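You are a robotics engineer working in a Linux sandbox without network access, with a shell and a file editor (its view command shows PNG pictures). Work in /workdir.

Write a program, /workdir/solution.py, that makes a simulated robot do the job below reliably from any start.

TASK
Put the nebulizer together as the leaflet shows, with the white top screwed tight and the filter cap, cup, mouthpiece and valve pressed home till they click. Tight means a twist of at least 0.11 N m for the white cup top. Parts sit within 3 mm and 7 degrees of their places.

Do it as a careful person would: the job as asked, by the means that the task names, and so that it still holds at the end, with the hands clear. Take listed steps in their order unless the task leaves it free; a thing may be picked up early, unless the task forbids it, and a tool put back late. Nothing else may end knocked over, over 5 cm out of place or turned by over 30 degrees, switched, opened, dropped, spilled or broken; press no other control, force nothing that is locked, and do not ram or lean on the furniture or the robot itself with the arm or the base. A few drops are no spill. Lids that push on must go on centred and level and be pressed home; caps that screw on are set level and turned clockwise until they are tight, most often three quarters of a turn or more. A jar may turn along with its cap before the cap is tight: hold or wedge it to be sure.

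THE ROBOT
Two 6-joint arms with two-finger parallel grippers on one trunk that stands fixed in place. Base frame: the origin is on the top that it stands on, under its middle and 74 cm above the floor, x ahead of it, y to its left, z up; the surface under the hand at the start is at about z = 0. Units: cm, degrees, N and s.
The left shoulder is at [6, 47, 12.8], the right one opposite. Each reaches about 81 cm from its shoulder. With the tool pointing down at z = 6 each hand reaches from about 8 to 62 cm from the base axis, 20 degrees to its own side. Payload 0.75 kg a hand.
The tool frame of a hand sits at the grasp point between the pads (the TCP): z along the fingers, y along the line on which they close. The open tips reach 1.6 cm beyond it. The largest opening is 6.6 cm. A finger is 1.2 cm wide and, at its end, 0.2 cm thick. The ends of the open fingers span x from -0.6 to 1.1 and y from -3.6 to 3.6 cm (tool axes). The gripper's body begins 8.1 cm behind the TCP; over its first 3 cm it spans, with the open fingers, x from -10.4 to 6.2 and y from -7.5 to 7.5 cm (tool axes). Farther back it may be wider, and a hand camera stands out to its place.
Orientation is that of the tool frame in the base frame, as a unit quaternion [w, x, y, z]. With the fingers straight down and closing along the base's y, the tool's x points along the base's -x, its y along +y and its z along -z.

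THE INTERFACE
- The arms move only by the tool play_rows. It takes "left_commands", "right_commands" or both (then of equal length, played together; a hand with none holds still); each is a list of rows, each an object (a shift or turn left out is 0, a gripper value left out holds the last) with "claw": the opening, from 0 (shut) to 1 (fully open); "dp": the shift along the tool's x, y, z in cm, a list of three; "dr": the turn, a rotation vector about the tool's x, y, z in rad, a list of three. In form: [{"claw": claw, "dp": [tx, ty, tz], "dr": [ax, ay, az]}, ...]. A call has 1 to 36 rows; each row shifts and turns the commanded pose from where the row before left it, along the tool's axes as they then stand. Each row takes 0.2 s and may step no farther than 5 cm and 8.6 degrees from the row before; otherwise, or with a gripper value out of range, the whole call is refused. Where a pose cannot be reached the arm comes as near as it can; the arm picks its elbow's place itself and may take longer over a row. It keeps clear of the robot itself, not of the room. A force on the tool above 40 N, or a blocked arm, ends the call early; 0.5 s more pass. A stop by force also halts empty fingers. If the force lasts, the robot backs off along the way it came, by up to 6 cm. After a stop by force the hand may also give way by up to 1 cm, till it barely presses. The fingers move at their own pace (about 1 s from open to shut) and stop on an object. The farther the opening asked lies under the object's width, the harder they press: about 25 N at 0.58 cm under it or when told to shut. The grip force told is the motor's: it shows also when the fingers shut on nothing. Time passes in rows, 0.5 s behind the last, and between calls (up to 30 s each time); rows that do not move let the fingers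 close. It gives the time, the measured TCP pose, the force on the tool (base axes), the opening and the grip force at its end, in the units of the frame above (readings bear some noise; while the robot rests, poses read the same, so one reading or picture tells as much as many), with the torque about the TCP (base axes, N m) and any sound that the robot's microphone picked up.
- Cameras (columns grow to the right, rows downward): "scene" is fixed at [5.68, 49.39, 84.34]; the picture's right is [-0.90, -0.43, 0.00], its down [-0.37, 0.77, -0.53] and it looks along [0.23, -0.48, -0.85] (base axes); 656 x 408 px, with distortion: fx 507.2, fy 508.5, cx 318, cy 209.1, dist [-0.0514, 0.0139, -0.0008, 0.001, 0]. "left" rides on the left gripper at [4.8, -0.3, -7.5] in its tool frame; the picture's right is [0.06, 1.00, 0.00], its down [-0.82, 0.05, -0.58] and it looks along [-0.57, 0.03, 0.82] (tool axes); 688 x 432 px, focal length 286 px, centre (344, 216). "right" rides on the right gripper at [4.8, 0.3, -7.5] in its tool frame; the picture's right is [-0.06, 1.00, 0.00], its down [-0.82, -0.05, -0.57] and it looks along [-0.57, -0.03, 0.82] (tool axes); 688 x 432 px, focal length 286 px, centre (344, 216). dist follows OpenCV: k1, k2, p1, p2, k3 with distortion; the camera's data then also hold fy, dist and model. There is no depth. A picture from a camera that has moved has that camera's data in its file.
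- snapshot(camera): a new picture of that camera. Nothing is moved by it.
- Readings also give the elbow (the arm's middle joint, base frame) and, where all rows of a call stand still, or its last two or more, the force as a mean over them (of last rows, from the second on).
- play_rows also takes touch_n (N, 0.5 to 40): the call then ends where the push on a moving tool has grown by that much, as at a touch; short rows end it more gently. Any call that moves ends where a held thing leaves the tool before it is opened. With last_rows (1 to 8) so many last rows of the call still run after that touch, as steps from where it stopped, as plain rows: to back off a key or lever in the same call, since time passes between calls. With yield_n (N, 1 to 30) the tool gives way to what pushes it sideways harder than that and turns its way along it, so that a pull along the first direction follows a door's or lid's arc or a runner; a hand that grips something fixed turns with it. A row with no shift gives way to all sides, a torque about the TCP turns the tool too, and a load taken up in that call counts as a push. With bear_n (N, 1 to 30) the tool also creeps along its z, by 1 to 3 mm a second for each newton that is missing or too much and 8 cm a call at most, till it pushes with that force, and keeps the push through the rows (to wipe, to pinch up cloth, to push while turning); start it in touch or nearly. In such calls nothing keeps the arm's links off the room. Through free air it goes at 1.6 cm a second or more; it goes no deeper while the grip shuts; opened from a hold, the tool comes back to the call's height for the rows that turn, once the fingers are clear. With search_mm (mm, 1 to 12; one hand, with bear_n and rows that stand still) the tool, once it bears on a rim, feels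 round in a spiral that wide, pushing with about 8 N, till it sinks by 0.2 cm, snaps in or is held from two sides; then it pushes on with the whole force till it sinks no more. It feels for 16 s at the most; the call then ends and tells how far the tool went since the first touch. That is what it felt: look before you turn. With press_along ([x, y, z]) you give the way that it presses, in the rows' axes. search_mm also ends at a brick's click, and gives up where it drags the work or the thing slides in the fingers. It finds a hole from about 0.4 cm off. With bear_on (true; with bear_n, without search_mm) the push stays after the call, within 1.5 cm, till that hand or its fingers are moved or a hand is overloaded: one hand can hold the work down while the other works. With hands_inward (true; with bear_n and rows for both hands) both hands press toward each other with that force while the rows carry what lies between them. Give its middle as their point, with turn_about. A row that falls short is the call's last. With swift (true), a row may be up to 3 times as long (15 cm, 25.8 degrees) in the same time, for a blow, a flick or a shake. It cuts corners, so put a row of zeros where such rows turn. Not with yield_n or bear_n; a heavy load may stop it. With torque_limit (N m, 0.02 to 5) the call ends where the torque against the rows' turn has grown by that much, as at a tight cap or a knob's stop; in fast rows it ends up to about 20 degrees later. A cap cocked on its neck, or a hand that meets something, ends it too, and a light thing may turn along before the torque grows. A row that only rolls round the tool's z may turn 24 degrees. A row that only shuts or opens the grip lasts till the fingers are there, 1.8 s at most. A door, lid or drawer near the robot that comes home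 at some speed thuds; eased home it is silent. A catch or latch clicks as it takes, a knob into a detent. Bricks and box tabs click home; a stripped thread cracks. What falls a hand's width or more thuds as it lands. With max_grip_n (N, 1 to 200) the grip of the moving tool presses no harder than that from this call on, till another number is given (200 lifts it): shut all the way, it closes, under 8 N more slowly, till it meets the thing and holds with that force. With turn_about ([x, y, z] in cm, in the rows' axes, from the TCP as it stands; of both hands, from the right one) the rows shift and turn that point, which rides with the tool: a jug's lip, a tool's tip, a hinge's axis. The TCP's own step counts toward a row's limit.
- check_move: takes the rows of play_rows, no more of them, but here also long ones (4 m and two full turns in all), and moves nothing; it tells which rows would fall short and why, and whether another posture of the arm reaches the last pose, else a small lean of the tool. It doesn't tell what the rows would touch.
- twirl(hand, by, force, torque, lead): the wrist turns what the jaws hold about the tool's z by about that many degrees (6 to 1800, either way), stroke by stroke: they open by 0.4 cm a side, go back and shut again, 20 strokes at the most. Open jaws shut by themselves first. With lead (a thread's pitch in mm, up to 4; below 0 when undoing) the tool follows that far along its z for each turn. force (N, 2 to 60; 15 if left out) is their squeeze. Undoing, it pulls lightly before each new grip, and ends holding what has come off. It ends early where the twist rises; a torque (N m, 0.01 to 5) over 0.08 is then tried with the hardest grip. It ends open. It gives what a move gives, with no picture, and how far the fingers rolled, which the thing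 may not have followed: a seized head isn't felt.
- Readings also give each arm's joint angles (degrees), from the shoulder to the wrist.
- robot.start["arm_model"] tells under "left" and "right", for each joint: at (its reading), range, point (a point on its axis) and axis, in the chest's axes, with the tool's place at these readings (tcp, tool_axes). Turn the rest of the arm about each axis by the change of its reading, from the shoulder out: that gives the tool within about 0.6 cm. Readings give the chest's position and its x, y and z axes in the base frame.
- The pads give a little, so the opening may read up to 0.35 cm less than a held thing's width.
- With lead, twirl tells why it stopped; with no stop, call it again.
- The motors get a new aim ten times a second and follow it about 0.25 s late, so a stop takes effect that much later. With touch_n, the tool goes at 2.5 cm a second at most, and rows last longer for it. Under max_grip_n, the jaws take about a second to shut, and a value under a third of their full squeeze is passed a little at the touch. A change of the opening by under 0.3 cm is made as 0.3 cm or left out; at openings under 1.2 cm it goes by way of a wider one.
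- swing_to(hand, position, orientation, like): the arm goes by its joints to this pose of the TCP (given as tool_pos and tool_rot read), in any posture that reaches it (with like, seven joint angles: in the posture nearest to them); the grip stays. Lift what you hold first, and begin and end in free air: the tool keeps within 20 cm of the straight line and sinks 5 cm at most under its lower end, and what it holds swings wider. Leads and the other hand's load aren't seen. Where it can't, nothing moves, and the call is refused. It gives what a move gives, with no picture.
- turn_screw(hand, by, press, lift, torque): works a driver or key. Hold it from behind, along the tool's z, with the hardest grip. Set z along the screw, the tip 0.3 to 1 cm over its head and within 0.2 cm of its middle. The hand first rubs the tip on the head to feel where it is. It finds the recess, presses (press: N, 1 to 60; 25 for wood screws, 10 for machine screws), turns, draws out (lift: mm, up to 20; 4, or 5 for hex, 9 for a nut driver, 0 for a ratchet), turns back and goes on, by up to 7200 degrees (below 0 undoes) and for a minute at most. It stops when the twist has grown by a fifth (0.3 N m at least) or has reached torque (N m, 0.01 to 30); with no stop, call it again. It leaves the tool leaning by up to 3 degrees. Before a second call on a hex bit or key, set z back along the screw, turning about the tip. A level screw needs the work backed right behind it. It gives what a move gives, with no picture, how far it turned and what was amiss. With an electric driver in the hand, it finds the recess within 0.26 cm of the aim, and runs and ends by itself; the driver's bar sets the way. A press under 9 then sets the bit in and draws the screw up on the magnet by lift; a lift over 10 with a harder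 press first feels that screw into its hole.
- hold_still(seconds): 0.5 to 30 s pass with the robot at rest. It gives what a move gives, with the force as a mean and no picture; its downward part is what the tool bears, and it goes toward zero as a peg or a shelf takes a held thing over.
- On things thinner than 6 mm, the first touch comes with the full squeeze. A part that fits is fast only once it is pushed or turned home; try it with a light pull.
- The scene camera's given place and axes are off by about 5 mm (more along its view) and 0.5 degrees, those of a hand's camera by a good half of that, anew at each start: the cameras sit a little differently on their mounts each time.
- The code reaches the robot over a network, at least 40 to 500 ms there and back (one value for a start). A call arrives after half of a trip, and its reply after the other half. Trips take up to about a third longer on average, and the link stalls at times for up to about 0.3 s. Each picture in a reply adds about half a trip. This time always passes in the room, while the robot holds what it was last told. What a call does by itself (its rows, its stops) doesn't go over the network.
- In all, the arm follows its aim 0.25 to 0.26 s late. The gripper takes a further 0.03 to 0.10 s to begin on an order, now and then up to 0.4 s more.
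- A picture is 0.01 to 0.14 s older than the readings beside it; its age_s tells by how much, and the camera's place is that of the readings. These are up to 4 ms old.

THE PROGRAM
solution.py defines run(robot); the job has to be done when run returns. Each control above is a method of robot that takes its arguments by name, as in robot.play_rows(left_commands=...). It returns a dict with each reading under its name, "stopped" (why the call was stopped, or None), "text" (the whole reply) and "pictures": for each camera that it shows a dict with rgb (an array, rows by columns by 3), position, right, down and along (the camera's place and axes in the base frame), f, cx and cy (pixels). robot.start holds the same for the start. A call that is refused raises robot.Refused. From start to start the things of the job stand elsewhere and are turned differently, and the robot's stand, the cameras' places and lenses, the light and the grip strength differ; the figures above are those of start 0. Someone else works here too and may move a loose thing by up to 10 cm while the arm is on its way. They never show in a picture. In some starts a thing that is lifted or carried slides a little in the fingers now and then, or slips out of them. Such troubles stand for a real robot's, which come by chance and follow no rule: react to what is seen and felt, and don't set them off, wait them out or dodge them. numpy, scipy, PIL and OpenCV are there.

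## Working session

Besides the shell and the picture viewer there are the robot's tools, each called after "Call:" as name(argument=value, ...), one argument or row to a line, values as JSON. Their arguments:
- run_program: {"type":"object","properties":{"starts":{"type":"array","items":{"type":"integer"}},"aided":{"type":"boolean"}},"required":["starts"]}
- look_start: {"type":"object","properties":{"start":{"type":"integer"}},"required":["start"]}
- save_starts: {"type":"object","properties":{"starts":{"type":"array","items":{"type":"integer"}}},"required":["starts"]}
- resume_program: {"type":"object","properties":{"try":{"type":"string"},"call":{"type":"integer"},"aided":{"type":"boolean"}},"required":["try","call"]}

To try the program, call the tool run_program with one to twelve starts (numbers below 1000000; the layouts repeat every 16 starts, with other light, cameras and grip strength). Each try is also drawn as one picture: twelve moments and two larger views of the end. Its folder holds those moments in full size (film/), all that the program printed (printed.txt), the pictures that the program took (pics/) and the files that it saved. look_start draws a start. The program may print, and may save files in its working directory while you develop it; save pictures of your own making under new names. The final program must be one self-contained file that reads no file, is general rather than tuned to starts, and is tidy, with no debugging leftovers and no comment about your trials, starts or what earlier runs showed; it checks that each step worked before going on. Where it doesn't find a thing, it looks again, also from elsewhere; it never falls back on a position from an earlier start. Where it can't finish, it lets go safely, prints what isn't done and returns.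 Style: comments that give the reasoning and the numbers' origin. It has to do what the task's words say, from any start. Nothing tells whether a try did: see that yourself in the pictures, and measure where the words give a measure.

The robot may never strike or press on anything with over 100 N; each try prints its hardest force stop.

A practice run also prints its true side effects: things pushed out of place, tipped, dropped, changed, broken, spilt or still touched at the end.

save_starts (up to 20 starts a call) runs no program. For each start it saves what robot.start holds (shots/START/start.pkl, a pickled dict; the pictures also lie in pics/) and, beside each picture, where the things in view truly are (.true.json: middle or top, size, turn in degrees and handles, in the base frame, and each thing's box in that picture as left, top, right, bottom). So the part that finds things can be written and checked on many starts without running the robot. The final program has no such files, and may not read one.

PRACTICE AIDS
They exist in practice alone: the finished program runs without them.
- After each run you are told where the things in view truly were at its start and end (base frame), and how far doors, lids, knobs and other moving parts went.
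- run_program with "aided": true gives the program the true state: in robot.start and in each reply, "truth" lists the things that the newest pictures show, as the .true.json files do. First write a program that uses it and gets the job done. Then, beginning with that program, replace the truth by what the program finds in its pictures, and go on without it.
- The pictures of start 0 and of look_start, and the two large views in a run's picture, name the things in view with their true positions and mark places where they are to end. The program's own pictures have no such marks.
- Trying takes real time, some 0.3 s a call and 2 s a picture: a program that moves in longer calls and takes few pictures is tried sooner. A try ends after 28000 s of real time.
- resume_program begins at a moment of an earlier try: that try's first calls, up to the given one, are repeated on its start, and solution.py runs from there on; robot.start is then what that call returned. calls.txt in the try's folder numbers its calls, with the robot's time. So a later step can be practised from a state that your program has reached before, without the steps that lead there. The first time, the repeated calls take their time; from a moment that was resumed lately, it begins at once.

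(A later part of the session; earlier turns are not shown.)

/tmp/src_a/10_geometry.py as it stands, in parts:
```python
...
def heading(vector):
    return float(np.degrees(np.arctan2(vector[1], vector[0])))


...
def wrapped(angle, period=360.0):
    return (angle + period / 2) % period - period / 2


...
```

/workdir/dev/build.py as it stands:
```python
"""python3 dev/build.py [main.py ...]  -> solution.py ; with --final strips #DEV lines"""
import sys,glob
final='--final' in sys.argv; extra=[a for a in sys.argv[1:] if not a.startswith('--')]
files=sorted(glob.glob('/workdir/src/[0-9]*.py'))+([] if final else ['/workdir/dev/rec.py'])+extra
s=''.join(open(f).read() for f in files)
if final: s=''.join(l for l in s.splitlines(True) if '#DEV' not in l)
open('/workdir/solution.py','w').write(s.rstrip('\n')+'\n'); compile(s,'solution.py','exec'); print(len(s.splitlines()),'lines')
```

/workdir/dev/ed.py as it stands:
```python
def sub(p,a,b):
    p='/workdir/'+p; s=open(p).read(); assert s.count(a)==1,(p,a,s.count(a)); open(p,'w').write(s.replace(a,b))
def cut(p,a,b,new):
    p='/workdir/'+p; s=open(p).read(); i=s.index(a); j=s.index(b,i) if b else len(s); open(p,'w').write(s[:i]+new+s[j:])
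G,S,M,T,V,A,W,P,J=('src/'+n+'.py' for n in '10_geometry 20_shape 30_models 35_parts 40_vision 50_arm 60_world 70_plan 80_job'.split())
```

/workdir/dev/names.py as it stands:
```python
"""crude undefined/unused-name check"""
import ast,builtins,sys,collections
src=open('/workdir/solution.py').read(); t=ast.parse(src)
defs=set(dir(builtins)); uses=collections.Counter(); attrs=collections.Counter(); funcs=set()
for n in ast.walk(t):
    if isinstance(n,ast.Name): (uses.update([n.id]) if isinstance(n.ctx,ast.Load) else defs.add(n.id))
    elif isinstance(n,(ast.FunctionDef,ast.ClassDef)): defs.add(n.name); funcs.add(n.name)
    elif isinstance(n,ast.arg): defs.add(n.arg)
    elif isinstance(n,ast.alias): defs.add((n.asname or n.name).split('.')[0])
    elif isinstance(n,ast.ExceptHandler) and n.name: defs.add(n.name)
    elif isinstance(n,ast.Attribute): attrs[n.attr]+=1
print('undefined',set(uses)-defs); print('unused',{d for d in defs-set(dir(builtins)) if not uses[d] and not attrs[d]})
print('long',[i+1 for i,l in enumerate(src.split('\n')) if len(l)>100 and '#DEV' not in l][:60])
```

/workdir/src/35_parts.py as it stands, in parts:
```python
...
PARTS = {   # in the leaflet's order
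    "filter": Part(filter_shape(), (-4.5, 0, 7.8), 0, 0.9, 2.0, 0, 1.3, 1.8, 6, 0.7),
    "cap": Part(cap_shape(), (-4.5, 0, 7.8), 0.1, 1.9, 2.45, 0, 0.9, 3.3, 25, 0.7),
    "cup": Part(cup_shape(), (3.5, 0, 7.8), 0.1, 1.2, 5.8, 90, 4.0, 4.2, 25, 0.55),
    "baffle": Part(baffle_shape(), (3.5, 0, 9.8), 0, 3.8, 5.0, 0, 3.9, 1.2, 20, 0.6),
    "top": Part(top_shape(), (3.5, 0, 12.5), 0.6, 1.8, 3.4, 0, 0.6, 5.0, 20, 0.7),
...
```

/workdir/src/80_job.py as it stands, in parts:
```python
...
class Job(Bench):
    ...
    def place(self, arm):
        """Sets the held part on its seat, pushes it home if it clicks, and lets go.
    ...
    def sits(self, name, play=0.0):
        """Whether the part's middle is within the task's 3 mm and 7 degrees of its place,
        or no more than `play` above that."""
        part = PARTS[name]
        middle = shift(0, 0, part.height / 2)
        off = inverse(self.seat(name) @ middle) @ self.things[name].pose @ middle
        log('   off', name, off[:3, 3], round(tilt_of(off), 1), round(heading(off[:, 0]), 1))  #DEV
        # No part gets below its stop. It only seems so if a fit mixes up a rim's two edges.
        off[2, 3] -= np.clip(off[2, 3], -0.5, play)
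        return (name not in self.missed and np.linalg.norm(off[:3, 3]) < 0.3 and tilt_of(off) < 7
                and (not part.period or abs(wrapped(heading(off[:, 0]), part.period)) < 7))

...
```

```bash
cd /workdir/dev && python3 - <<'E'
from ed import *
sub(J,'''        """Whether the part's middle is within the task's 3 mm and 7 degrees of its place,
        or no more than `play` above that."""
        part = PARTS[name]
''','''        """Whether the part's middle is within the task's 3 mm and 7 degrees of its place.
        One that is yet to go home may stand `play` higher, and turned as far as can be put
        right on the seat: if it binds there, taking it off would lift the compressor."""
        part, askew = PARTS[name], 25 if play else 7
''')
sub(J,'''                and (not part.period or abs(wrapped(heading(off[:, 0]), part.period)) < 7))''','''                and (not part.period or abs(wrapped(heading(off[:, 0]), part.period)) < askew))''')
E
cd .. && python3 dev/build.py && python3 dev/build.py --final && python3 dev/names.py; python3 dev/build.py; cat dev/rec.py
```

```text
2123 lines
2044 lines
undefined set()
unused {'_', 'run'}
long []
2123 lines

import pickle, traceback
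np.set_printoptions(precision=2, suppress=True, linewidth=200)
LOG = []
class Rec:
    def __init__(s, robot):
        s.robot = robot; s.start = robot.start; s.Refused = robot.Refused; LOG.append(('start', {}, robot.start, '')); s.tag = ''
    def __getattr__(s, n):
        def f(**kw):
            r = getattr(s.robot, n)(**kw); LOG.append((n, kw, r, s.tag))
            extra = [l for l in r.get('text', '').split('\n') if l and not l.startswith(('left_', 'right_', 'chest', 'clock', 'left joints', 'right joints', 'stops so far'))]
            if extra and n != 'snapshot': log('     #', n, extra)
            return r
        return f
def dump():
    out = []
    for n, kw, r, tag in LOG:
        r = dict(r)
        r['pictures'] = {c: {**{k: v for k, v in p.items() if k != 'rgb'}, 'jpg': cv2.imencode('.jpg', p['rgb'], [cv2.IMWRITE_JPEG_QUALITY, 97, cv2.IMWRITE_JPEG_SAMPLING_FACTOR, cv2.IMWRITE_JPEG_SAMPLING_FACTOR_444])[1]} for c, p in r.get('pictures', {}).items()}
        out.append((n, kw, r, tag))
    pickle.dump(out, open('log.pkl', 'wb')); pickle.dump(KEPT, open('kept.pkl', 'wb'))
OUT = open('log.txt', 'w')
def log(*a): print(f'[{len(LOG) - 1}]', *a, file=OUT, flush=True)
KEPT = {}
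def keep(job, arm, view):
    KEPT[max(i for i, e in enumerate(LOG) if e[0] == 'snapshot')] = dict(side=arm.side, pose=view.pose.copy(), tool=arm.tool, width=arm.width, things={n: b.pose.copy() for n, b in job.things.items()}, fitted=list(job.fitted), load=arm.load and (arm.load.name, arm.load.pose.copy()), errors=arm.errors.copy())
TRUE_NAMES = {'nebulizer leaflet': 'leaflet', 'nebulizer compressor': 'compressor', 'air filter': 'filter', 'green baffle': 'baffle', 'blue filter cap': 'cap', 'nebulizer cup': 'cup', 'white cup top': 'top', 'clear mouthpiece': 'mouthpiece', 'orange valve': 'valve', 'gray peg tray': 'right tray', 'small gray tray': 'left tray'}
def report(job, name):
    P = job.things[name].pose; t = None
    for e in LOG:
        for x in e[2].get('truth') or []:
            if TRUE_NAMES.get(x['name']) == name: t = x
    log('   EST', name, P[:3, 3], 'yaw %.1f tilt %.1f' % (heading(P[:, 0]), tilt_of(P)), '' if t is None else f"TRUE {t['centre']} yaw {t.get('yaw')} tilt {t.get('tilt')} z {t.get('foot_top_z')}")
main = globals().get('run')
def run(robot):
    try: main(Rec(robot))
    except Exception: log(traceback.format_exc()); print(traceback.format_exc()[-300:])
    finally: dump()
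```

Call:
run_program(
  starts=[244,245,246,247,248,249,250,251,252,253,254,255],
  aided=true,
)

```text
start 244: the program ran to its end; ended at 808 s after 523 calls; force stops 0; side effects: none; picture: runs/045_start244/film.png
truly, at the start (base frame, cm): nebulizer compressor middle [22.8, 1.3, 4.6], turned 152.0 degrees; air filter middle [25.9, 31.0, 1.4], turned -124.0 degrees; green baffle middle [23.4, -19.2, 2.9], turned -77.0 degrees; blue filter cap middle [21.9, 25.3, 1.6], turned -124.0 degrees; nebulizer cup middle [29.7, 24.2, 3.3], turned -124.0 degrees; white cup top middle [30.8, -17.8, 2.1], turned -77.0 degrees; clear mouthpiece middle [31.6, -25.5, 2.7], turned -77.0 degrees; orange valve middle [24.4, -26.7, 1.3], turned -77.0 degrees; nebulizer leaflet middle [53.9, -0.5, 13.3], turned -94.0 degrees; gray peg tray middle [28.2, -22.2, 1.0], turned -77.0 degrees; small gray tray middle [26.8, 26.2, 0.6], turned -124.0 degrees
truly, at the end (base frame, cm): nebulizer compressor middle [22.5, 1.5, 4.6], turned 150.0 degrees; green baffle middle [19.5, 3.3, 12.3], turned -56.0 degrees; blue filter cap middle [26.4, -0.7, 9.0], turned -164.0 degrees; nebulizer cup middle [19.5, 3.2, 10.7], turned 148.0 degrees; white cup top middle [19.5, 3.2, 14.2], turned -72.0 degrees; clear mouthpiece middle [20.2, 4.4, 16.1], turned 148.0 degrees; orange valve middle [19.5, 3.2, 18.6], turned -28.0 degrees; blue pajama top middle [28.7, 56.9, 3.0], its own corners (two of the hem, then the upper outer ends) [[31.2, 57.9, 1.2], [28.9, 58.7, 0.1], [22.5, 65.5, 0.1], [31.7, 47.0, 1.6]], the middle of its top edge [23.6, 54.9, 0.2], 22% lying open; small gray tray middle [26.8, 26.2, 0.6], turned -124.0 degrees; gray peg tray middle [28.1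, -22.3, 1.0], turned -77.0 degrees
The nebulizer is put together.

start 245: the program ran to its end; ended at 871 s after 551 calls; force stops 1, the hardest at 40 N; side effects: none; picture: runs/045_start245/film.png
truly, at the start (base frame, cm): nebulizer compressor middle [22.7, -2.4, 4.6], turned 50.0 degrees; air filter middle [24.3, 23.9, 1.4], turned -82.0 degrees; green baffle middle [24.6, -22.0, 2.9], turned -88.0 degrees; blue filter cap middle [25.3, 17.0, 1.6], turned -82.0 degrees; nebulizer cup middle [31.7, 21.4, 3.3], turned -82.0 degrees; white cup top middle [32.1, -22.0, 2.1], turned -88.0 degrees; clear mouthpiece middle [31.5, -29.8, 2.7], turned -88.0 degrees; orange valve middle [24.2, -29.5, 1.3], turned -88.0 degrees; gray peg tray middle [28.8, -25.9, 1.0], turned -88.0 degrees; small gray tray middle [28.3, 21.0, 0.6], turned -82.0 degrees; nebulizer leaflet middle [52.1, -11.9, 13.3], turned -95.0 degrees
truly, at the end (base frame, cm): nebulizer compressor middle [22.5, -0.8, 4.6], turned 55.0 degrees; blue filter cap middle [20.0, -4.4, 9.0], turned -170.0 degrees; white cup top middle [24.6, 2.1, 14.2], turned -62.0 degrees; clear mouthpiece middle [25.7, 1.2, 16.1], turned 53.0 degrees; orange valve middle [24.6, 2.1, 18.6], turned -49.0 degrees; blue pajama top middle [28.7, 51.9, 3.0], its own corners (two of the hem, then the upper outer ends) [[31.2, 52.9, 1.2], [28.9, 53.7, 0.1], [22.5, 60.5, 0.1], [31.7, 42.0, 1.6]], the middle of its top edge [23.6, 49.9, 0.2], 22% lying open; gray peg tray middle [28.6, -25.9, 1.0], turned -88.0 degrees; small gray tray middle [28.3, 21.0, 0.6], turned -82.0 degrees
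top TROUBLE something has been moved
The nebulizer is put together.

start 246: the program ran to its end; ended at 826 s after 491 calls; force stops 0; side effects: none; picture: runs/045_start246/film.png
truly, at the start (base frame, cm): nebulizer compressor middle [30.9, -5.4, 4.6], turned 162.0 degrees; air filter middle [26.8, 20.9, 1.4], turned -92.0 degrees; green baffle middle [24.2, -22.2, 2.9], turned -93.0 degrees; blue filter cap middle [26.5, 13.9, 1.6], turned -92.0 degrees; nebulizer cup middle [33.6, 17.1, 3.3], turned -92.0 degrees; white cup top middle [31.7, -22.9, 2.1], turned -93.0 degrees; clear mouthpiece middle [30.4, -30.5, 2.7], turned -93.0 degrees; orange valve middle [23.1, -29.7, 1.3], turned -93.0 degrees; small gray tray middle [30.2, 17.3, 0.6], turned -92.0 degrees; nebulizer leaflet middle [54.9, -10.8, 13.3], turned -89.0 degrees; gray peg tray middle [28.0, -26.4, 1.0], turned -93.0 degrees
truly, at the end (base frame, cm): nebulizer compressor middle [30.0, -5.7, 4.6], turned 166.0 degrees; green baffle middle [26.6, -4.9, 12.3], turned -127.0 degrees; blue filter cap middle [34.4, -6.8, 9.0], turned -128.0 degrees; nebulizer cup middle [26.6, -4.9, 10.7], turned -106.0 degrees; white cup top middle [26.6, -4.9, 14.2], turned 22.0 degrees; clear mouthpiece middle [26.9, -3.6, 16.2], turned 165.0 degrees; orange valve middle [26.6, -5.0, 18.7], turned -87.0 degrees; blue pajama top middle [28.7, 46.9, 3.0], its own corners (two of the hem, then the upper outer ends) [[31.2, 47.9, 1.2], [28.9, 48.7, 0.1], [22.5, 55.5, 0.1], [31.7, 37.0, 1.6]], the middle of its top edge [23.6, 44.9, 0.2], 22% lying open; gray peg tray middle [27.9, -26.5, 1.0], turned -93.0 degrees; small gray tray middle [30.2, 17.3, 0.6], turned -92.0 degrees
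The nebulizer is put together.

start 247: the program ran to its end; ended at 806 s after 498 calls; force stops 0; side effects: none; picture: runs/045_start247/film.png
truly, at the start (base frame, cm): nebulizer compressor middle [22.3, 2.0, 4.6], turned 179.0 degrees; air filter middle [28.3, 30.4, 1.4], turned -109.0 degrees; green baffle middle [22.4, -17.3, 2.9], turned -67.0 degrees; blue filter cap middle [26.1, 23.7, 1.6], turned -109.0 degrees; nebulizer cup middle [33.8, 24.8, 3.3], turned -109.0 degrees; white cup top middle [29.5, -14.7, 2.1], turned -67.0 degrees; clear mouthpiece middle [31.6, -22.1, 2.7], turned -67.0 degrees; orange valve middle [24.7, -24.5, 1.3], turned -67.0 degrees; gray peg tray middle [27.7, -19.4, 1.0], turned -67.0 degrees; small gray tray middle [30.5, 25.9, 0.6], turned -109.0 degrees; nebulizer leaflet middle [56.7, -8.6, 13.3], turned -92.0 degrees
truly, at the end (base frame, cm): nebulizer compressor middle [21.9, 2.1, 4.6], turned 178.0 degrees; blue filter cap middle [26.4, 2.0, 9.0], turned -127.0 degrees; white cup top middle [18.4, 2.3, 14.2], turned -37.0 degrees; clear mouthpiece middle [18.4, 3.7, 16.2], turned 178.0 degrees; orange valve middle [18.4, 2.3, 18.7], turned 10.0 degrees; blue pajama top middle [28.7, 56.9, 3.0], its own corners (two of the hem, then the upper outer ends) [[31.2, 57.9, 1.2], [28.9, 58.7, 0.1], [22.5, 65.5, 0.1], [31.7, 47.0, 1.6]], the middle of its top edge [23.7, 54.9, 0.2], 22% lying open; small gray tray middle [30.5, 25.9, 0.6], turned -109.0 degrees; gray peg tray middle [27.6, -19.5, 1.0], turned -68.0 degrees
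cap TROUBLE something has been moved
The nebulizer is put together.

start 248: the program ran to its end; ended at 839 s after 584 calls; force stops 0; side effects: none; picture: runs/045_start248/film.png
truly, at the start (base frame, cm): nebulizer compressor middle [39.6, 2.4, 4.6], turned -173.0 degrees; air filter middle [28.4, 29.3, 1.4], turned -73.0 degrees; green baffle middle [27.9, -13.7, 2.9], turned -80.0 degrees; blue filter cap middle [30.4, 22.6, 1.6], turned -73.0 degrees; nebulizer cup middle [36.1, 28.0, 3.3], turned -73.0 degrees; white cup top middle [35.3, -12.6, 2.1], turned -80.0 degrees; clear mouthpiece middle [35.8, -20.3, 2.7], turned -80.0 degrees; orange valve middle [28.5, -21.2, 1.3], turned -80.0 degrees; gray peg tray middle [32.5, -16.9, 1.0], turned -80.0 degrees; small gray tray middle [32.8, 26.9, 0.6], turned -73.0 degrees; nebulizer leaflet middle [62.2, 4.3, 13.3], turned -87.0 degrees
truly, at the end (base frame, cm): nebulizer compressor middle [38.5, 2.6, 4.6], turned -176.0 degrees; green baffle middle [35.1, 2.4, 12.3], turned -49.0 degrees; blue filter cap middle [43.0, 2.9, 9.0], turned -127.0 degrees; nebulizer cup middle [35.0, 2.3, 10.7], turned -88.0 degrees; white cup top middle [35.0, 2.3, 14.2], turned -81.0 degrees; clear mouthpiece middle [35.0, 3.7, 16.1], turned -179.0 degrees; orange valve middle [35.0, 2.3, 18.6], turned -27.0 degrees; blue pajama top middle [33.7, 56.9, 3.0], its own corners (two of the hem, then the upper outer ends) [[36.2, 57.9, 1.2], [33.9, 58.7, 0.1], [27.5, 65.5, 0.1], [36.7, 47.0, 1.6]], the middle of its top edge [28.6, 54.9, 0.2], 22% lying open; small gray tray middle [32.8, 26.9, 0.6], turned -73.0 degrees; gray peg tray middle [32.4, -17.0, 1.0], turned -80.0 degrees
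The nebulizer is put together.

start 249: the program ran to its end; ended at 906 s after 589 calls; force stops 1, the hardest at 42 N; side effects: none; picture: runs/045_start249/film.png
truly, at the start (base frame, cm): nebulizer compressor middle [38.3, 9.2, 4.6], turned -80.0 degrees; air filter middle [30.1, 34.9, 1.4], turned -80.0 degrees; green baffle middle [29.6, -11.2, 2.9], turned -76.0 degrees; blue filter cap middle [31.3, 28.0, 1.6], turned -80.0 degrees; nebulizer cup middle [37.6, 32.7, 3.3], turned -80.0 degrees; white cup top middle [37.0, -9.6, 2.1], turned -76.0 degrees; clear mouthpiece middle [38.0, -17.3, 2.7], turned -76.0 degrees; orange valve middle [30.8, -18.6, 1.3], turned -76.0 degrees; gray peg tray middle [34.5, -14.1, 1.0], turned -76.0 degrees; small gray tray middle [34.1, 32.1, 0.6], turned -80.0 degrees; nebulizer leaflet middle [61.1, 17.7, 13.3], turned -95.0 degrees
truly, at the end (base frame, cm): nebulizer compressor middle [37.1, 9.3, 4.6], turned -88.0 degrees; green baffle middle [37.3, 5.8, 12.3], turned -72.0 degrees; blue filter cap middle [37.0, 13.8, 9.0], turned -131.0 degrees; nebulizer cup middle [37.2, 5.8, 10.7], turned -89.0 degrees; white cup top middle [37.2, 5.8, 14.2], turned -22.0 degrees; clear mouthpiece middle [35.8, 5.7, 16.2], turned -88.0 degrees; orange valve middle [37.2, 5.8, 18.6], turned -14.0 degrees; blue pajama top middle [33.7, 61.9, 3.0], its own corners (two of the hem, then the upper outer ends) [[36.2, 62.9, 1.2], [33.9, 63.7, 0.1], [27.5, 70.5, 0.1], [36.7, 52.0, 1.6]], the middle of its top edge [28.6, 59.9, 0.2], 22% lying open; small gray tray middle [34.1, 32.1, 0.6], turned -80.0 degrees; gray peg tray middle [34.4, -14.2, 1.0], turned -76.0 degrees
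The nebulizer is put together.

start 250: the program ran to its end; ended at 1075 s after 580 calls; force stops 0; side effects: none; picture: runs/045_start250/film.png
truly, at the start (base frame, cm): nebulizer compressor middle [32.4, 4.8, 4.6], turned -8.0 degrees; air filter middle [27.2, 28.7, 1.4], turned -87.0 degrees; green baffle middle [27.5, -15.3, 2.9], turned -110.0 degrees; blue filter cap middle [27.5, 21.8, 1.6], turned -87.0 degrees; nebulizer cup middle [34.3, 25.6, 3.3], turned -87.0 degrees; white cup top middle [34.5, -18.0, 2.1], turned -110.0 degrees; clear mouthpiece middle [31.0, -25.0, 2.7], turned -110.0 degrees; orange valve middle [24.3, -22.1, 1.3], turned -110.0 degrees; gray peg tray middle [29.9, -20.4, 1.0], turned -110.0 degrees; nebulizer leaflet middle [55.3, -5.3, 13.3], turned -93.0 degrees; small gray tray middle [30.8, 25.4, 0.6], turned -87.0 degrees
truly, at the end (base frame, cm): nebulizer compressor middle [32.1, 5.5, 4.6], turned -6.0 degrees; green baffle middle [35.5, 5.2, 12.3], turned -65.0 degrees; blue filter cap middle [27.6, 6.0, 9.0], turned -123.0 degrees; nebulizer cup middle [35.6, 5.1, 10.7], turned -98.0 degrees; white cup top middle [35.6, 5.1, 14.2], turned -15.0 degrees; clear mouthpiece middle [35.5, 3.7, 16.1], turned -5.0 degrees; orange valve middle [35.6, 5.1, 18.6], turned -57.0 degrees; blue pajama top middle [28.7, 56.9, 3.0], its own corners (two of the hem, then the upper outer ends) [[31.2, 57.9, 1.2], [28.9, 58.7, 0.1], [22.5, 65.5, 0.1], [31.7, 47.0, 1.6]], the middle of its top edge [23.7, 54.9, 0.2], 22% lying open; small gray tray middle [30.8, 25.4, 0.6], turned -87.0 degrees; gray peg tray middle [29.9, -20.4, 1.0], turned -110.0 degrees
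filter TROUBLE something has been moved
cup TROUBLE the cup does not go in
The nebulizer is put together.

start 251: the program ran to its end; ended at 804 s after 504 calls; force stops 0; side effects: none; picture: runs/045_start251/film.png
truly, at the start (base frame, cm): nebulizer compressor middle [27.5, 3.4, 4.6], turned -18.0 degrees; air filter middle [23.4, 32.2, 1.4], turned -101.0 degrees; green baffle middle [22.0, -18.3, 2.9], turned -82.0 degrees; blue filter cap middle [22.1, 25.3, 1.6], turned -101.0 degrees; nebulizer cup middle [29.6, 27.4, 3.3], turned -101.0 degrees; white cup top middle [29.5, -17.5, 2.1], turned -82.0 degrees; clear mouthpiece middle [29.6, -25.3, 2.7], turned -82.0 degrees; orange valve middle [22.4, -25.8, 1.3], turned -82.0 degrees; gray peg tray middle [26.5, -21.7, 1.0], turned -82.0 degrees; nebulizer leaflet middle [53.2, -3.7, 13.3], turned -89.0 degrees; small gray tray middle [26.2, 28.1, 0.6], turned -101.0 degrees
truly, at the end (base frame, cm): nebulizer compressor middle [27.5, 3.6, 4.6], turned -18.0 degrees; green baffle middle [30.8, 2.5, 12.3], turned -52.0 degrees; blue filter cap middle [23.2, 5.0, 9.0], turned -138.0 degrees; nebulizer cup middle [30.8, 2.5, 10.7], turned 160.0 degrees; white cup top middle [30.8, 2.5, 14.2], turned -106.0 degrees; clear mouthpiece middle [30.4, 1.1, 16.2], turned -17.0 degrees; orange valve middle [30.8, 2.5, 18.6], turned -9.0 degrees; blue pajama top middle [28.7, 56.9, 3.0], its own corners (two of the hem, then the upper outer ends) [[31.2, 57.9, 1.2], [28.9, 58.7, 0.1], [22.5, 65.5, 0.1], [31.7, 47.0, 1.6]], the middle of its top edge [23.7, 54.9, 0.2], 22% lying open; small gray tray middle [26.2, 28.1, 0.6], turned -101.0 degrees; gray peg tray middle [26.4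, -21.8, 1.0], turned -82.0 degrees
cap TROUBLE something has been moved
The nebulizer is put together.

start 252: the program ran to its end; ended at 908 s after 586 calls; force stops 1, the hardest at 40 N; side effects: none; picture: runs/045_start252/film.png
truly, at the start (base frame, cm): nebulizer compressor middle [35.0, -1.2, 4.6], turned 30.0 degrees; air filter middle [30.0, 27.8, 1.4], turned -114.0 degrees; green baffle middle [28.8, -18.9, 2.9], turned -89.0 degrees; blue filter cap middle [27.2, 21.4, 1.6], turned -114.0 degrees; nebulizer cup middle [35.0, 21.8, 3.3], turned -114.0 degrees; white cup top middle [36.3, -19.1, 2.1], turned -89.0 degrees; clear mouthpiece middle [35.5, -26.8, 2.7], turned -89.0 degrees; orange valve middle [28.2, -26.4, 1.3], turned -89.0 degrees; small gray tray middle [31.8, 23.2, 0.6], turned -114.0 degrees; gray peg tray middle [32.9, -22.8, 1.0], turned -89.0 degrees; nebulizer leaflet middle [60.2, 5.1, 13.3], turned -89.0 degrees
truly, at the end (base frame, cm): nebulizer compressor middle [34.5, -0.4, 4.6], turned 33.0 degrees; green baffle middle [37.4, 1.5, 12.3], turned -47.0 degrees; blue filter cap middle [30.8, -2.9, 9.0], turned -160.0 degrees; nebulizer cup middle [37.5, 1.5, 10.7], turned -149.0 degrees; white cup top middle [37.5, 1.5, 14.2], turned -80.0 degrees; clear mouthpiece middle [38.2, 0.3, 16.2], turned 31.0 degrees; orange valve middle [37.5, 1.5, 18.7], turned -28.0 degrees; blue pajama top middle [33.7, 51.9, 3.0], its own corners (two of the hem, then the upper outer ends) [[36.2, 52.9, 1.2], [33.9, 53.7, 0.1], [27.5, 60.5, 0.1], [36.7, 42.0, 1.6]], the middle of its top edge [28.7, 49.9, 0.2], 22% lying open; gray peg tray middle [32.8, -22.9, 1.0], turned -89.0 degrees; small gray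 tray middle [31.8, 23.2, 0.6], turned -114.0 degrees
mouthpiece TROUBLE the mouthpiece did not click
The nebulizer is put together.

start 253: the program ran to its end; ended at 784 s after 490 calls; force stops 0; side effects: none; picture: runs/045_start253/film.png
truly, at the start (base frame, cm): nebulizer compressor middle [37.0, 2.5, 4.6], turned 168.0 degrees; air filter middle [31.5, 32.5, 1.4], turned -102.0 degrees; green baffle middle [28.9, -17.5, 2.9], turned -77.0 degrees; blue filter cap middle [30.0, 25.6, 1.6], turned -102.0 degrees; nebulizer cup middle [37.6, 27.6, 3.3], turned -102.0 degrees; white cup top middle [36.3, -16.1, 2.1], turned -77.0 degrees; clear mouthpiece middle [37.1, -23.8, 2.7], turned -77.0 degrees; orange valve middle [29.9, -24.9, 1.3], turned -77.0 degrees; small gray tray middle [34.1, 28.3, 0.6], turned -102.0 degrees; gray peg tray middle [33.7, -20.5, 1.0], turned -77.0 degrees; nebulizer leaflet middle [60.9, 0.6, 13.3], turned -93.0 degrees
truly, at the end (base frame, cm): nebulizer compressor middle [36.5, 2.7, 4.6], turned 166.0 degrees; blue filter cap middle [40.9, 1.6, 9.0], turned -158.0 degrees; white cup top middle [33.1, 3.6, 14.2], turned -35.0 degrees; clear mouthpiece middle [33.5, 5.0, 16.1], turned 165.0 degrees; orange valve middle [33.1, 3.6, 18.6], turned -13.0 degrees; blue pajama top middle [33.7, 56.9, 3.0], its own corners (two of the hem, then the upper outer ends) [[36.2, 57.9, 1.2], [33.9, 58.7, 0.1], [27.5, 65.5, 0.1], [36.7, 47.0, 1.6]], the middle of its top edge [28.7, 54.9, 0.2], 22% lying open; small gray tray middle [34.1, 28.3, 0.6], turned -102.0 degrees; gray peg tray middle [33.6, -20.6, 1.0], turned -78.0 degrees
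The nebulizer is put together.

start 254: the program ran to its end; ended at 880 s after 585 calls; force stops 0; side effects: none; picture: runs/045_start254/film.png
truly, at the start (base frame, cm): nebulizer compressor middle [38.9, 7.0, 4.6], turned 148.0 degrees; air filter middle [27.6, 33.0, 1.4], turned -95.0 degrees; green baffle middle [28.3, -14.1, 2.9], turned -85.0 degrees; blue filter cap middle [27.0, 26.0, 1.6], turned -95.0 degrees; nebulizer cup middle [34.3, 28.9, 3.3], turned -95.0 degrees; white cup top middle [35.8, -13.8, 2.1], turned -85.0 degrees; clear mouthpiece middle [35.5, -21.5, 2.7], turned -85.0 degrees; orange valve middle [28.2, -21.6, 1.3], turned -85.0 degrees; gray peg tray middle [32.6, -17.8, 1.0], turned -85.0 degrees; small gray tray middle [30.8, 29.2, 0.6], turned -95.0 degrees; nebulizer leaflet middle [60.9, 12.8, 13.3], turned -89.0 degrees
truly, at the end (base frame, cm): nebulizer compressor middle [38.0, 7.7, 4.6], turned 145.0 degrees; blue filter cap middle [41.7, 5.2, 9.0], turned -152.0 degrees; nebulizer cup middle [35.1, 9.7, 10.7], turned -127.0 degrees; white cup top middle [35.1, 9.7, 14.2], turned -16.0 degrees; clear mouthpiece middle [35.9, 10.9, 16.1], turned 148.0 degrees; orange valve middle [35.1, 9.7, 18.6], turned -12.0 degrees; blue pajama top middle [33.7, 61.9, 3.0], its own corners (two of the hem, then the upper outer ends) [[36.2, 62.9, 1.2], [33.9, 63.7, 0.1], [27.5, 70.5, 0.1], [36.7, 52.0, 1.6]], the middle of its top edge [28.6, 59.9, 0.2], 22% lying open; small gray tray middle [30.8, 29.2, 0.6], turned -95.0 degrees; gray peg tray middle [32.5, -17.8, 1.0], turned -86.0 degrees
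cup TROUBLE the cup does not go in
cup TROUBLE the cup does not go in
The nebulizer is put together.

start 255: the program ran to its end; ended at 750 s after 490 calls; force stops 0; side effects: none; picture: runs/045_start255/film.png
truly, at the start (base frame, cm): nebulizer compressor middle [40.0, -6.4, 4.6], turned -104.0 degrees; air filter middle [29.2, 21.2, 1.4], turned -78.0 degrees; green baffle middle [32.7, -27.7, 2.9], turned -111.0 degrees; blue filter cap middle [30.6, 14.3, 1.6], turned -78.0 degrees; nebulizer cup middle [36.7, 19.1, 3.3], turned -78.0 degrees; white cup top middle [39.6, -30.7, 2.1], turned -111.0 degrees; clear mouthpiece middle [35.9, -37.5, 2.7], turned -111.0 degrees; orange valve middle [29.3, -34.4, 1.3], turned -111.0 degrees; gray peg tray middle [35.0, -32.8, 1.0], turned -111.0 degrees; small gray tray middle [33.3, 18.4, 0.6], turned -78.0 degrees; nebulizer leaflet middle [61.2, -8.2, 13.3], turned -86.0 degrees
truly, at the end (base frame, cm): nebulizer compressor middle [39.2, -7.0, 4.6], turned -109.0 degrees; green baffle middle [38.0, -10.3, 12.3], turned -43.0 degrees; blue filter cap middle [40.7, -2.7, 9.0], turned -128.0 degrees; nebulizer cup middle [38.1, -10.3, 10.7], turned -21.0 degrees; white cup top middle [38.1, -10.3, 14.2], turned -46.0 degrees; clear mouthpiece middle [36.7, -9.9, 16.2], turned -108.0 degrees; orange valve middle [38.1, -10.3, 18.6], turned -51.0 degrees; blue pajama top middle [33.7, 46.9, 3.0], its own corners (two of the hem, then the upper outer ends) [[36.2, 47.9, 1.2], [33.9, 48.7, 0.1], [27.5, 55.5, 0.1], [36.7, 37.0, 1.6]], the middle of its top edge [28.7, 44.9, 0.2], 22% lying open; gray peg tray middle [34.9, -32.8, 1.0], turned -112.0 degrees; small gray tray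 middle [33.3, 18.4, 0.6], turned -78.0 degrees
The nebulizer is put together.
```

```bash
cd /workdir && for r in 245 249 252; do echo == $r; grep -B14 -A8 "passed its limit" runs/045_start$r/log.txt | cut -c1-190; done
```

```text
== 245
[161]    nudged? cup 0.35 0.37
[161]    look left compr=0.95 right=0.96 cup=0.35 baffl=0.99 top=0.95 mouth=0.88 valve=1.00
[161]    miss [ 0.01 -0.03  0.37 -0.36 -0.16 -0.01]
[163]    nudged? cup 0.39 0.47
[163]    look left compr=0.95 right=0.97 cup=0.39 baffl=0.99 top=0.94 mouth=0.88 valve=0.97
[163]    miss [-0.01  0.05  0.15 -0.08 -0.11  0.3 ]
[164]    on [ 0.03  0.02  0.43 -0.27 -0.28  0.16]
[164]    push [0. 0. 0.] 3.4 None 2.77
[165]    push [ 0.05 -0.08 -0.18] 5.3 [2.62, -4.29, 11.25] 2.74
[166]    push [ 0.05 -0.15 -0.26] 7.5 [0.18, 1.67, 9.57] 2.74
[167]    push [ 0.05 -0.14 -0.26] 9.7 [2.13, -5.67, 12.83] 2.7
[168]    push [ 0.03 -0.1  -0.26] 12.1 [8.11, -16.6, 21.97] 2.7
[169]    push [-0.03  0.05 -0.31] 14.9 [4.36, -9.28, 19.76] 2.7
[170]    push [-0.03  0.05 -0.34] 18.0 [5.77, -12.49, 25.33] 2.7
[171]      # play_rows ['stopped in row 4 (left hand): the force on the tool passed its limit at 40 N (the readings are from after the stop); the commanded pose is now the measured one']
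[175]    look left compr=0.91 right=0.98 cup=0.51 baffl=0.98 top=0.97 mouth=0.90 valve=1.00
[175]    EST cup [24.58  1.39  7.81] yaw -38.2 tilt 0.2 TRUE [24.8, 0.9, 10.7] yaw -128.0 tilt 0 z [7.8, 13.6]
[175]    off cup [ 0.    0.01 -0.03] 0.4 -90.2
[175] == fit baffle 0
[175]    off baffle [-18.27 -14.35  -9.56] 0.2 -52.1
[175]    EST baffle [ 24.69 -21.84   0.23] yaw -0.0 tilt 0.0 TRUE [24.6, -22.0, 2.9] yaw -88.0 tilt 0 z [0.4, 5.4]
[175]    plan 1.16 right 10 0
[179]    look right compr=0.81 right=1.00 baffl=0.88 top=1.00
== 249
[104]    push [-0.03  0.07 -0.02] 10.3 [5.09, -4.26, 8.68] 3.2
[105]    push [-0.01  0.06 -0.02] 13.4 [9.2, -8.84, 14.69] 3.2
[106]    push [-0.02  0.04 -0.  ] 16.8 [5.66, -5.67, 13.77] 3.2
[107]    push [-0.02  0.05 -0.02] 20.0 [6.97, -6.32, 17.89] 3.2
[108]    push [-0.06  0.06 -0.13] 22.4 [6.5, -6.11, 18.9] 3.2
[109]    push [-0.08  0.08 -0.22] 24.7 [4.19, -2.56, 17.44] 3.2
[110]    push [-0.06  0.09 -0.34] 26.3 [6.03, -5.19, 19.24] 3.2
[111]    push [-0.11  0.14 -0.66] 26.3 [1.3, -0.22, 18.44] 3.19
[112]    push [-0.11  0.14 -0.66] 28.1 [0.02, 1.11, 19.3] 3.19
[113]    push [-0.11  0.15 -0.66] 29.9 [1.47, -0.48, 22.57] 3.19
[114]    push [-0.11  0.15 -0.66] 31.5 [2.74, -1.1, 25.07] 3.19
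[115]    push [-0.11  0.15 -0.66] 33.1 [2.41, -1.17, 30.93] 3.2
[116]    push [-0.11  0.15 -0.66] 34.7 [-0.7, 2.44, 31.37] 3.2
[117]    push [-0.11  0.14 -0.66] 36.3 [-1.2, 2.39, 33.69] 3.2
[118]      # play_rows ['stopped in row 3 (left hand): the force on the tool passed its limit at 42 N (the readings are from after the stop); the commanded pose is now the measured one']
[119]    pushed [-0.    0.05 -0.78 -0.69 -0.51  0.32]
[121]    look left compr=0.98 left =1.00 cap=0.91
[123]    look left compr=0.98 left =0.95 cap=0.97
[123]    EST cap [37.71 13.8   7.84] yaw -40.0 tilt 0.2 TRUE [37.5, 13.7, 9.2] yaw -123.0 tilt 0 z [7.9, 10.4]
[123]    off cap [0.   0.01 0.05] 0.2 40.3
[123] press cap left 0
[125]    look left compr=0.91 right=0.98 cap=0.94 top=0.92 mouth=0.83
[128]    look left compr=0.83 cap=0.92
== 252
[485]    push [0.09 0.14 0.01] 11.3 [-0.5, 0.2, 2.09] 2.28
[486]    push [ 0.16  0.04 -0.19] 11.7 [3.42, -3.84, 5.37] 2.28
[487]    push [ 0.01  0.14 -0.26] 13.7 [-4.07, 6.22, -0.49] 2.28
[488]    push [-0.08  0.12 -0.38] 15.3 [-7.76, 11.43, -2.55] 2.28
[489]    push [-0.07  0.1  -0.41] 17.5 [-2.52, 4.01, 5.55] 2.28
[490]    push [-0.07  0.06 -0.43] 20.0 [-2.67, 4.2, 7.04] 2.28
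[491]    push [-0.05 -0.02 -0.46] 22.6 [-0.23, 0.45, 12.64] 2.28
[492]    push [-0.04 -0.03 -0.54] 25.5 [-1.87, 1.39, 12.98] 2.28
[493]    push [-0.07 -0.03 -0.56] 28.7 [7.81, -10.66, 25.0] 2.28
[494]    push [-0.14  0.04 -0.59] 32.0 [-2.6, 2.73, 17.32] 2.31
[495]    push [-0.14  0.03 -0.6 ] 34.3 [7.43, -12.24, 29.5] 2.31
[496]    push [-0.12  0.01 -0.62] 36.5 [1.62, -4.44, 26.09] 2.31
[497]    push [-0.13  0.01 -0.62] 39.2 [1.39, -3.94, 26.97] 2.31
[498]    push [-0.15  0.04 -0.62] 41.8 [-4.56, 2.88, 23.91] 2.31
[499]      # play_rows ['heard: snap', 'stopped in row 3 (left hand): the force on the tool passed its limit at 40 N (the readings are from after the stop); the commanded pose is now the mea
[503]    look left compr=0.92 right=0.98 mouth=0.93 valve=1.00
[503]    EST mouthpiece [37.68  1.54 13.94] yaw 32.3 tilt 1.3 TRUE [38.3, 0.4, 16.2] yaw 31.0 tilt 3 z [13.9, 18.5]
[507]    look left compr=0.90 right=0.97 mouth=0.98 valve=0.97
[509]    look left compr=0.91 right=0.97 mouth=0.96 valve=1.00
[509]    askew -0.8 left 15
[509]    EST mouthpiece [37.68  1.56 13.95] yaw 32.0 tilt 1.4 TRUE [38.3, 0.4, 16.2] yaw 31.0 tilt 3 z [13.9, 18.5]
[509]    EST compressor [34.75 -0.3  -0.  ] yaw 32.8 tilt 0.1 TRUE [34.6, -0.2, 4.6] yaw 33.0 tilt 0 z [0.0, 9.1]
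[509]    off mouthpiece [-0.1  -0.04  0.  ] 1.5 -0.8
```

```bash
cd /workdir && grep -hE "askew|squared" runs/045_start*/log.txt | cut -c1-100; cat dev/fin.py; cat dev/tw.py; cat dev/e6.py
```

```text
[453]    askew -1.3 left 0
[475]    askew -2.1 left 0
[425]    askew -1.0 right 0
[428]    askew 0.9 left 0
[513]    askew -2.5 left 10
[511]    askew -0.6 left 5
[499]    askew 1.0 left 5
[423]    askew 1.2 left 5
[509]    askew -0.8 left 15
[411]    askew -1.1 left 5
[504]    askew 1.6 left 0
[416]    askew 1.6 right 0
from lib import *
for d in sorted(sum([glob.glob(f'../runs/{a}*') for a in sys.argv[1:]],[])):
    L=pickle.load(open(d+'/log.pkl','rb')); T={}; out=[]; C=None
    for e in L:
        tt={NAMES.get(t['name']):t for t in e[2].get('truth') or []}
        if 'compressor' in tt: C=true_pose(tt['compressor'])
        for n,t in tt.items(): T[n]=(t,C)
    for n in PARTS:
        t,C=T[n]; off=carry(inverse(C@shift(*PARTS[n].seat)),t['centre'])-(0,0,PARTS[n].height/2)
        y=wrapped(t['yaw']-heading(C[:,0]))
        if n=='mouthpiece': off-=carry(turn('z',y),(0,-1.4,0))
        if n!='filter': out.append('%s %.2f %+.2f t%d'%(n[:3],np.hypot(*off[:2]),off[2],t['tilt'])+(' y%d'%y if n=='mouthpiece' else ''))
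    print(d[-8:],' | '.join(out))
"""mouthpiece yaw relative to the compressor: true and estimated, from lining up to the end"""
from lib import *
import re
for d in sorted(sum([glob.glob(f'../runs/{a}*') for a in sys.argv[1:]],[])):
    if not os.path.exists(d+'/log.pkl'): continue
    L=pickle.load(open(d+'/log.pkl','rb')); K=pickle.load(open(d+'/kept.pkl','rb')); txt=open(d+'/log.txt').read().split('\n'); cur=None; a=b=None
    for l in txt:
        if '== fit' in l:
            cur=l.split()[3]
            if cur=='valve' and b is None: b=int(re.match(r'\[(\d+)',l).group(1))
        if 'lined' in l and cur=='mouthpiece': a=int(re.match(r'\[(\d+)',l).group(1))
    if not b: continue
    out=[]
    for i in [max(x for x in K if x<=a)]+[x for x in sorted(K) if a<x<=b]:
        T={NAMES.get(t['name']):t for t in L[i][2].get('truth') or []}; k=K[i]
        if 'mouthpiece' not in T or 'compressor' not in T: continue
        P=k['tool']@k['load'][1] if k['load'] else k['things']['mouthpiece']; C=k['things']['compressor']
        if not out: m0,c0,pm,pc=T['mouthpiece']['yaw'],T['compressor']['yaw'],heading(P[:,0]),heading(C[:,0])
        out.append('%s%+.0f/%+.1f(m%+.0f/%+.1f c%+.0f/%+.1f)'%('H' if k['load'] else '',wrapped(T['mouthpiece']['yaw']-T['compressor']['yaw']),heading((inverse(C)@P)[:,0]),wrapped(T['mouthpiece']['yaw']-m0),wrapped(heading(P[:,0])-pm),wrapped(T['compressor']['yaw']-c0),wrapped(heading(C[:,0])-pc)))
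    print(d[-8:],out[0].split('(')[0],*out[1:3],out[-1])

_go = Job.go
def go(self, arm, pose):
    if not hasattr(self, 'todrop'):
        self.rng = np.random.default_rng(int(abs(self.world.robot.start['right_tool_pos'][0]) * 1000 + self.world.robot.start['pictures']['left']['f'] * 100))
        self.todrop = set(self.rng.permutation(list(PARTS))[:3]); log('TODROP', self.todrop); print(*self.todrop)
    if arm.load and arm.load.name in self.todrop:
        name = arm.load.name; self.todrop.discard(name); f = self.rng.uniform(-0.3, 0.8)
        p = nudged(arm.tool, step_between(arm.tool, pose) * np.clip(f, 0, 1)); high = self.safe_height(arm)
        p[2, 3] = high if f > 0 else high + f * 3.3 * (high - arm.tool[2, 3])
        arm.travel(arm.raised(p), high if f > 0 else 0)
        log('DROP', name, round(f, 2), (arm.tool @ arm.load.pose)[:3, 3])
        arm.jaws(min(PARTS[name].width + 0.5, WIDEST)); arm.jaws(0); arm.send([])
    _go(self, arm, pose)
Job.go = go
```

```bash
cd /workdir && cp -r src dev/backup/src_v13 && cat dev/e7.py dev/e9.py; df -h /workdir | tail -1; du -sh runs
```

```text
_go = Job.go
def go(self, arm, pose):
    if not hasattr(self, 'todrop'):
        self.rng = np.random.default_rng(int(abs(self.world.robot.start['right_tool_pos'][0]) * 1000 + self.world.robot.start['pictures']['left']['f'] * 100))
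        self.todrop = set(self.rng.permutation(list(PARTS))[:2]); log('TODROP', self.todrop); print(*self.todrop)
    if arm.load and arm.load.name in self.todrop:
        name = arm.load.name; self.todrop.discard(name); f = self.rng.uniform(-0.3, 0.8)
        p = nudged(arm.tool, step_between(arm.tool, pose) * np.clip(f, 0, 1)); high = self.safe_height(arm)
        p[2, 3] = high if f > 0 else high + f * 3.3 * (high - arm.tool[2, 3])
        arm.travel(arm.raised(p), high if f > 0 else 0)
        log('DROP', name, round(f, 2), (arm.tool @ arm.load.pose)[:3, 3])
        arm.jaws(min(PARTS[name].width + 0.5, WIDEST)); arm.jaws(0); arm.send([])
    _go(self, arm, pose)
Job.go = go

_withdraw = Job.withdraw
def tilts():
    T = {}
    for e in LOG:
        for x in e[2].get('truth') or []: T[TRUE_NAMES.get(x['name'])] = (x['centre'], x.get('tilt'))
    return T['mouthpiece'], T['valve']
def withdraw(self):
    if 'valve' in self.fitted:
        print('before', tilts())
        shape = FURNITURE['compressor']
        for n in self.fitted[:-1]: shape = shape.joined(PARTS[n].shape, PARTS[n].seat)
        self.things['compressor'].shape = shape
        self.expect('valve', self.seat('valve'), 0)
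        bd = Arm.bear_down
        Arm.bear_down = lambda arm, most, deepest: bd(arm, 25, deepest + 0.3)
        with suppress(Trouble): self.press('valve')
        print('after', tilts())
    _withdraw(self)
Job.withdraw = withdraw

_go = Job.go
def go(self, arm, pose):
    if not hasattr(self, 'todrop'):
        self.rng = np.random.default_rng(int(abs(self.world.robot.start['right_tool_pos'][0]) * 1000 + self.world.robot.start['pictures']['left']['f'] * 100))
        self.todrop = {"mouthpiece", self.rng.choice(list(PARTS))}; log('TODROP', self.todrop); print(*self.todrop)
    if arm.load and arm.load.name in self.todrop:
        name = arm.load.name; self.todrop.discard(name); f = self.rng.uniform(-0.3, 0.8)
        p = nudged(arm.tool, step_between(arm.tool, pose) * np.clip(f, 0, 1)); high = self.safe_height(arm)
        p[2, 3] = high if f > 0 else high + f * 3.3 * (high - arm.tool[2, 3])
        arm.travel(arm.raised(p), high if f > 0 else 0)
        log('DROP', name, round(f, 2), (arm.tool @ arm.load.pose)[:3, 3])
        arm.jaws(min(PARTS[name].width + 0.5, WIDEST)); arm.jaws(0); arm.send([])
    _go(self, arm, pose)
Job.go = go
/dev/vda        252G   13G   70G  15% /
8.4G	runs
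```

```bash
cd /workdir && sed 's/\[:3\]); log/[:2]); log/' dev/e6.py > dev/e12.py && grep -n "permutation" dev/e12.py && python3 dev/build.py dev/e12.py
```

```text
6:        self.todrop = set(self.rng.permutation(list(PARTS))[:2]); log('TODROP', self.todrop); print(*self.todrop)
2138 lines
```

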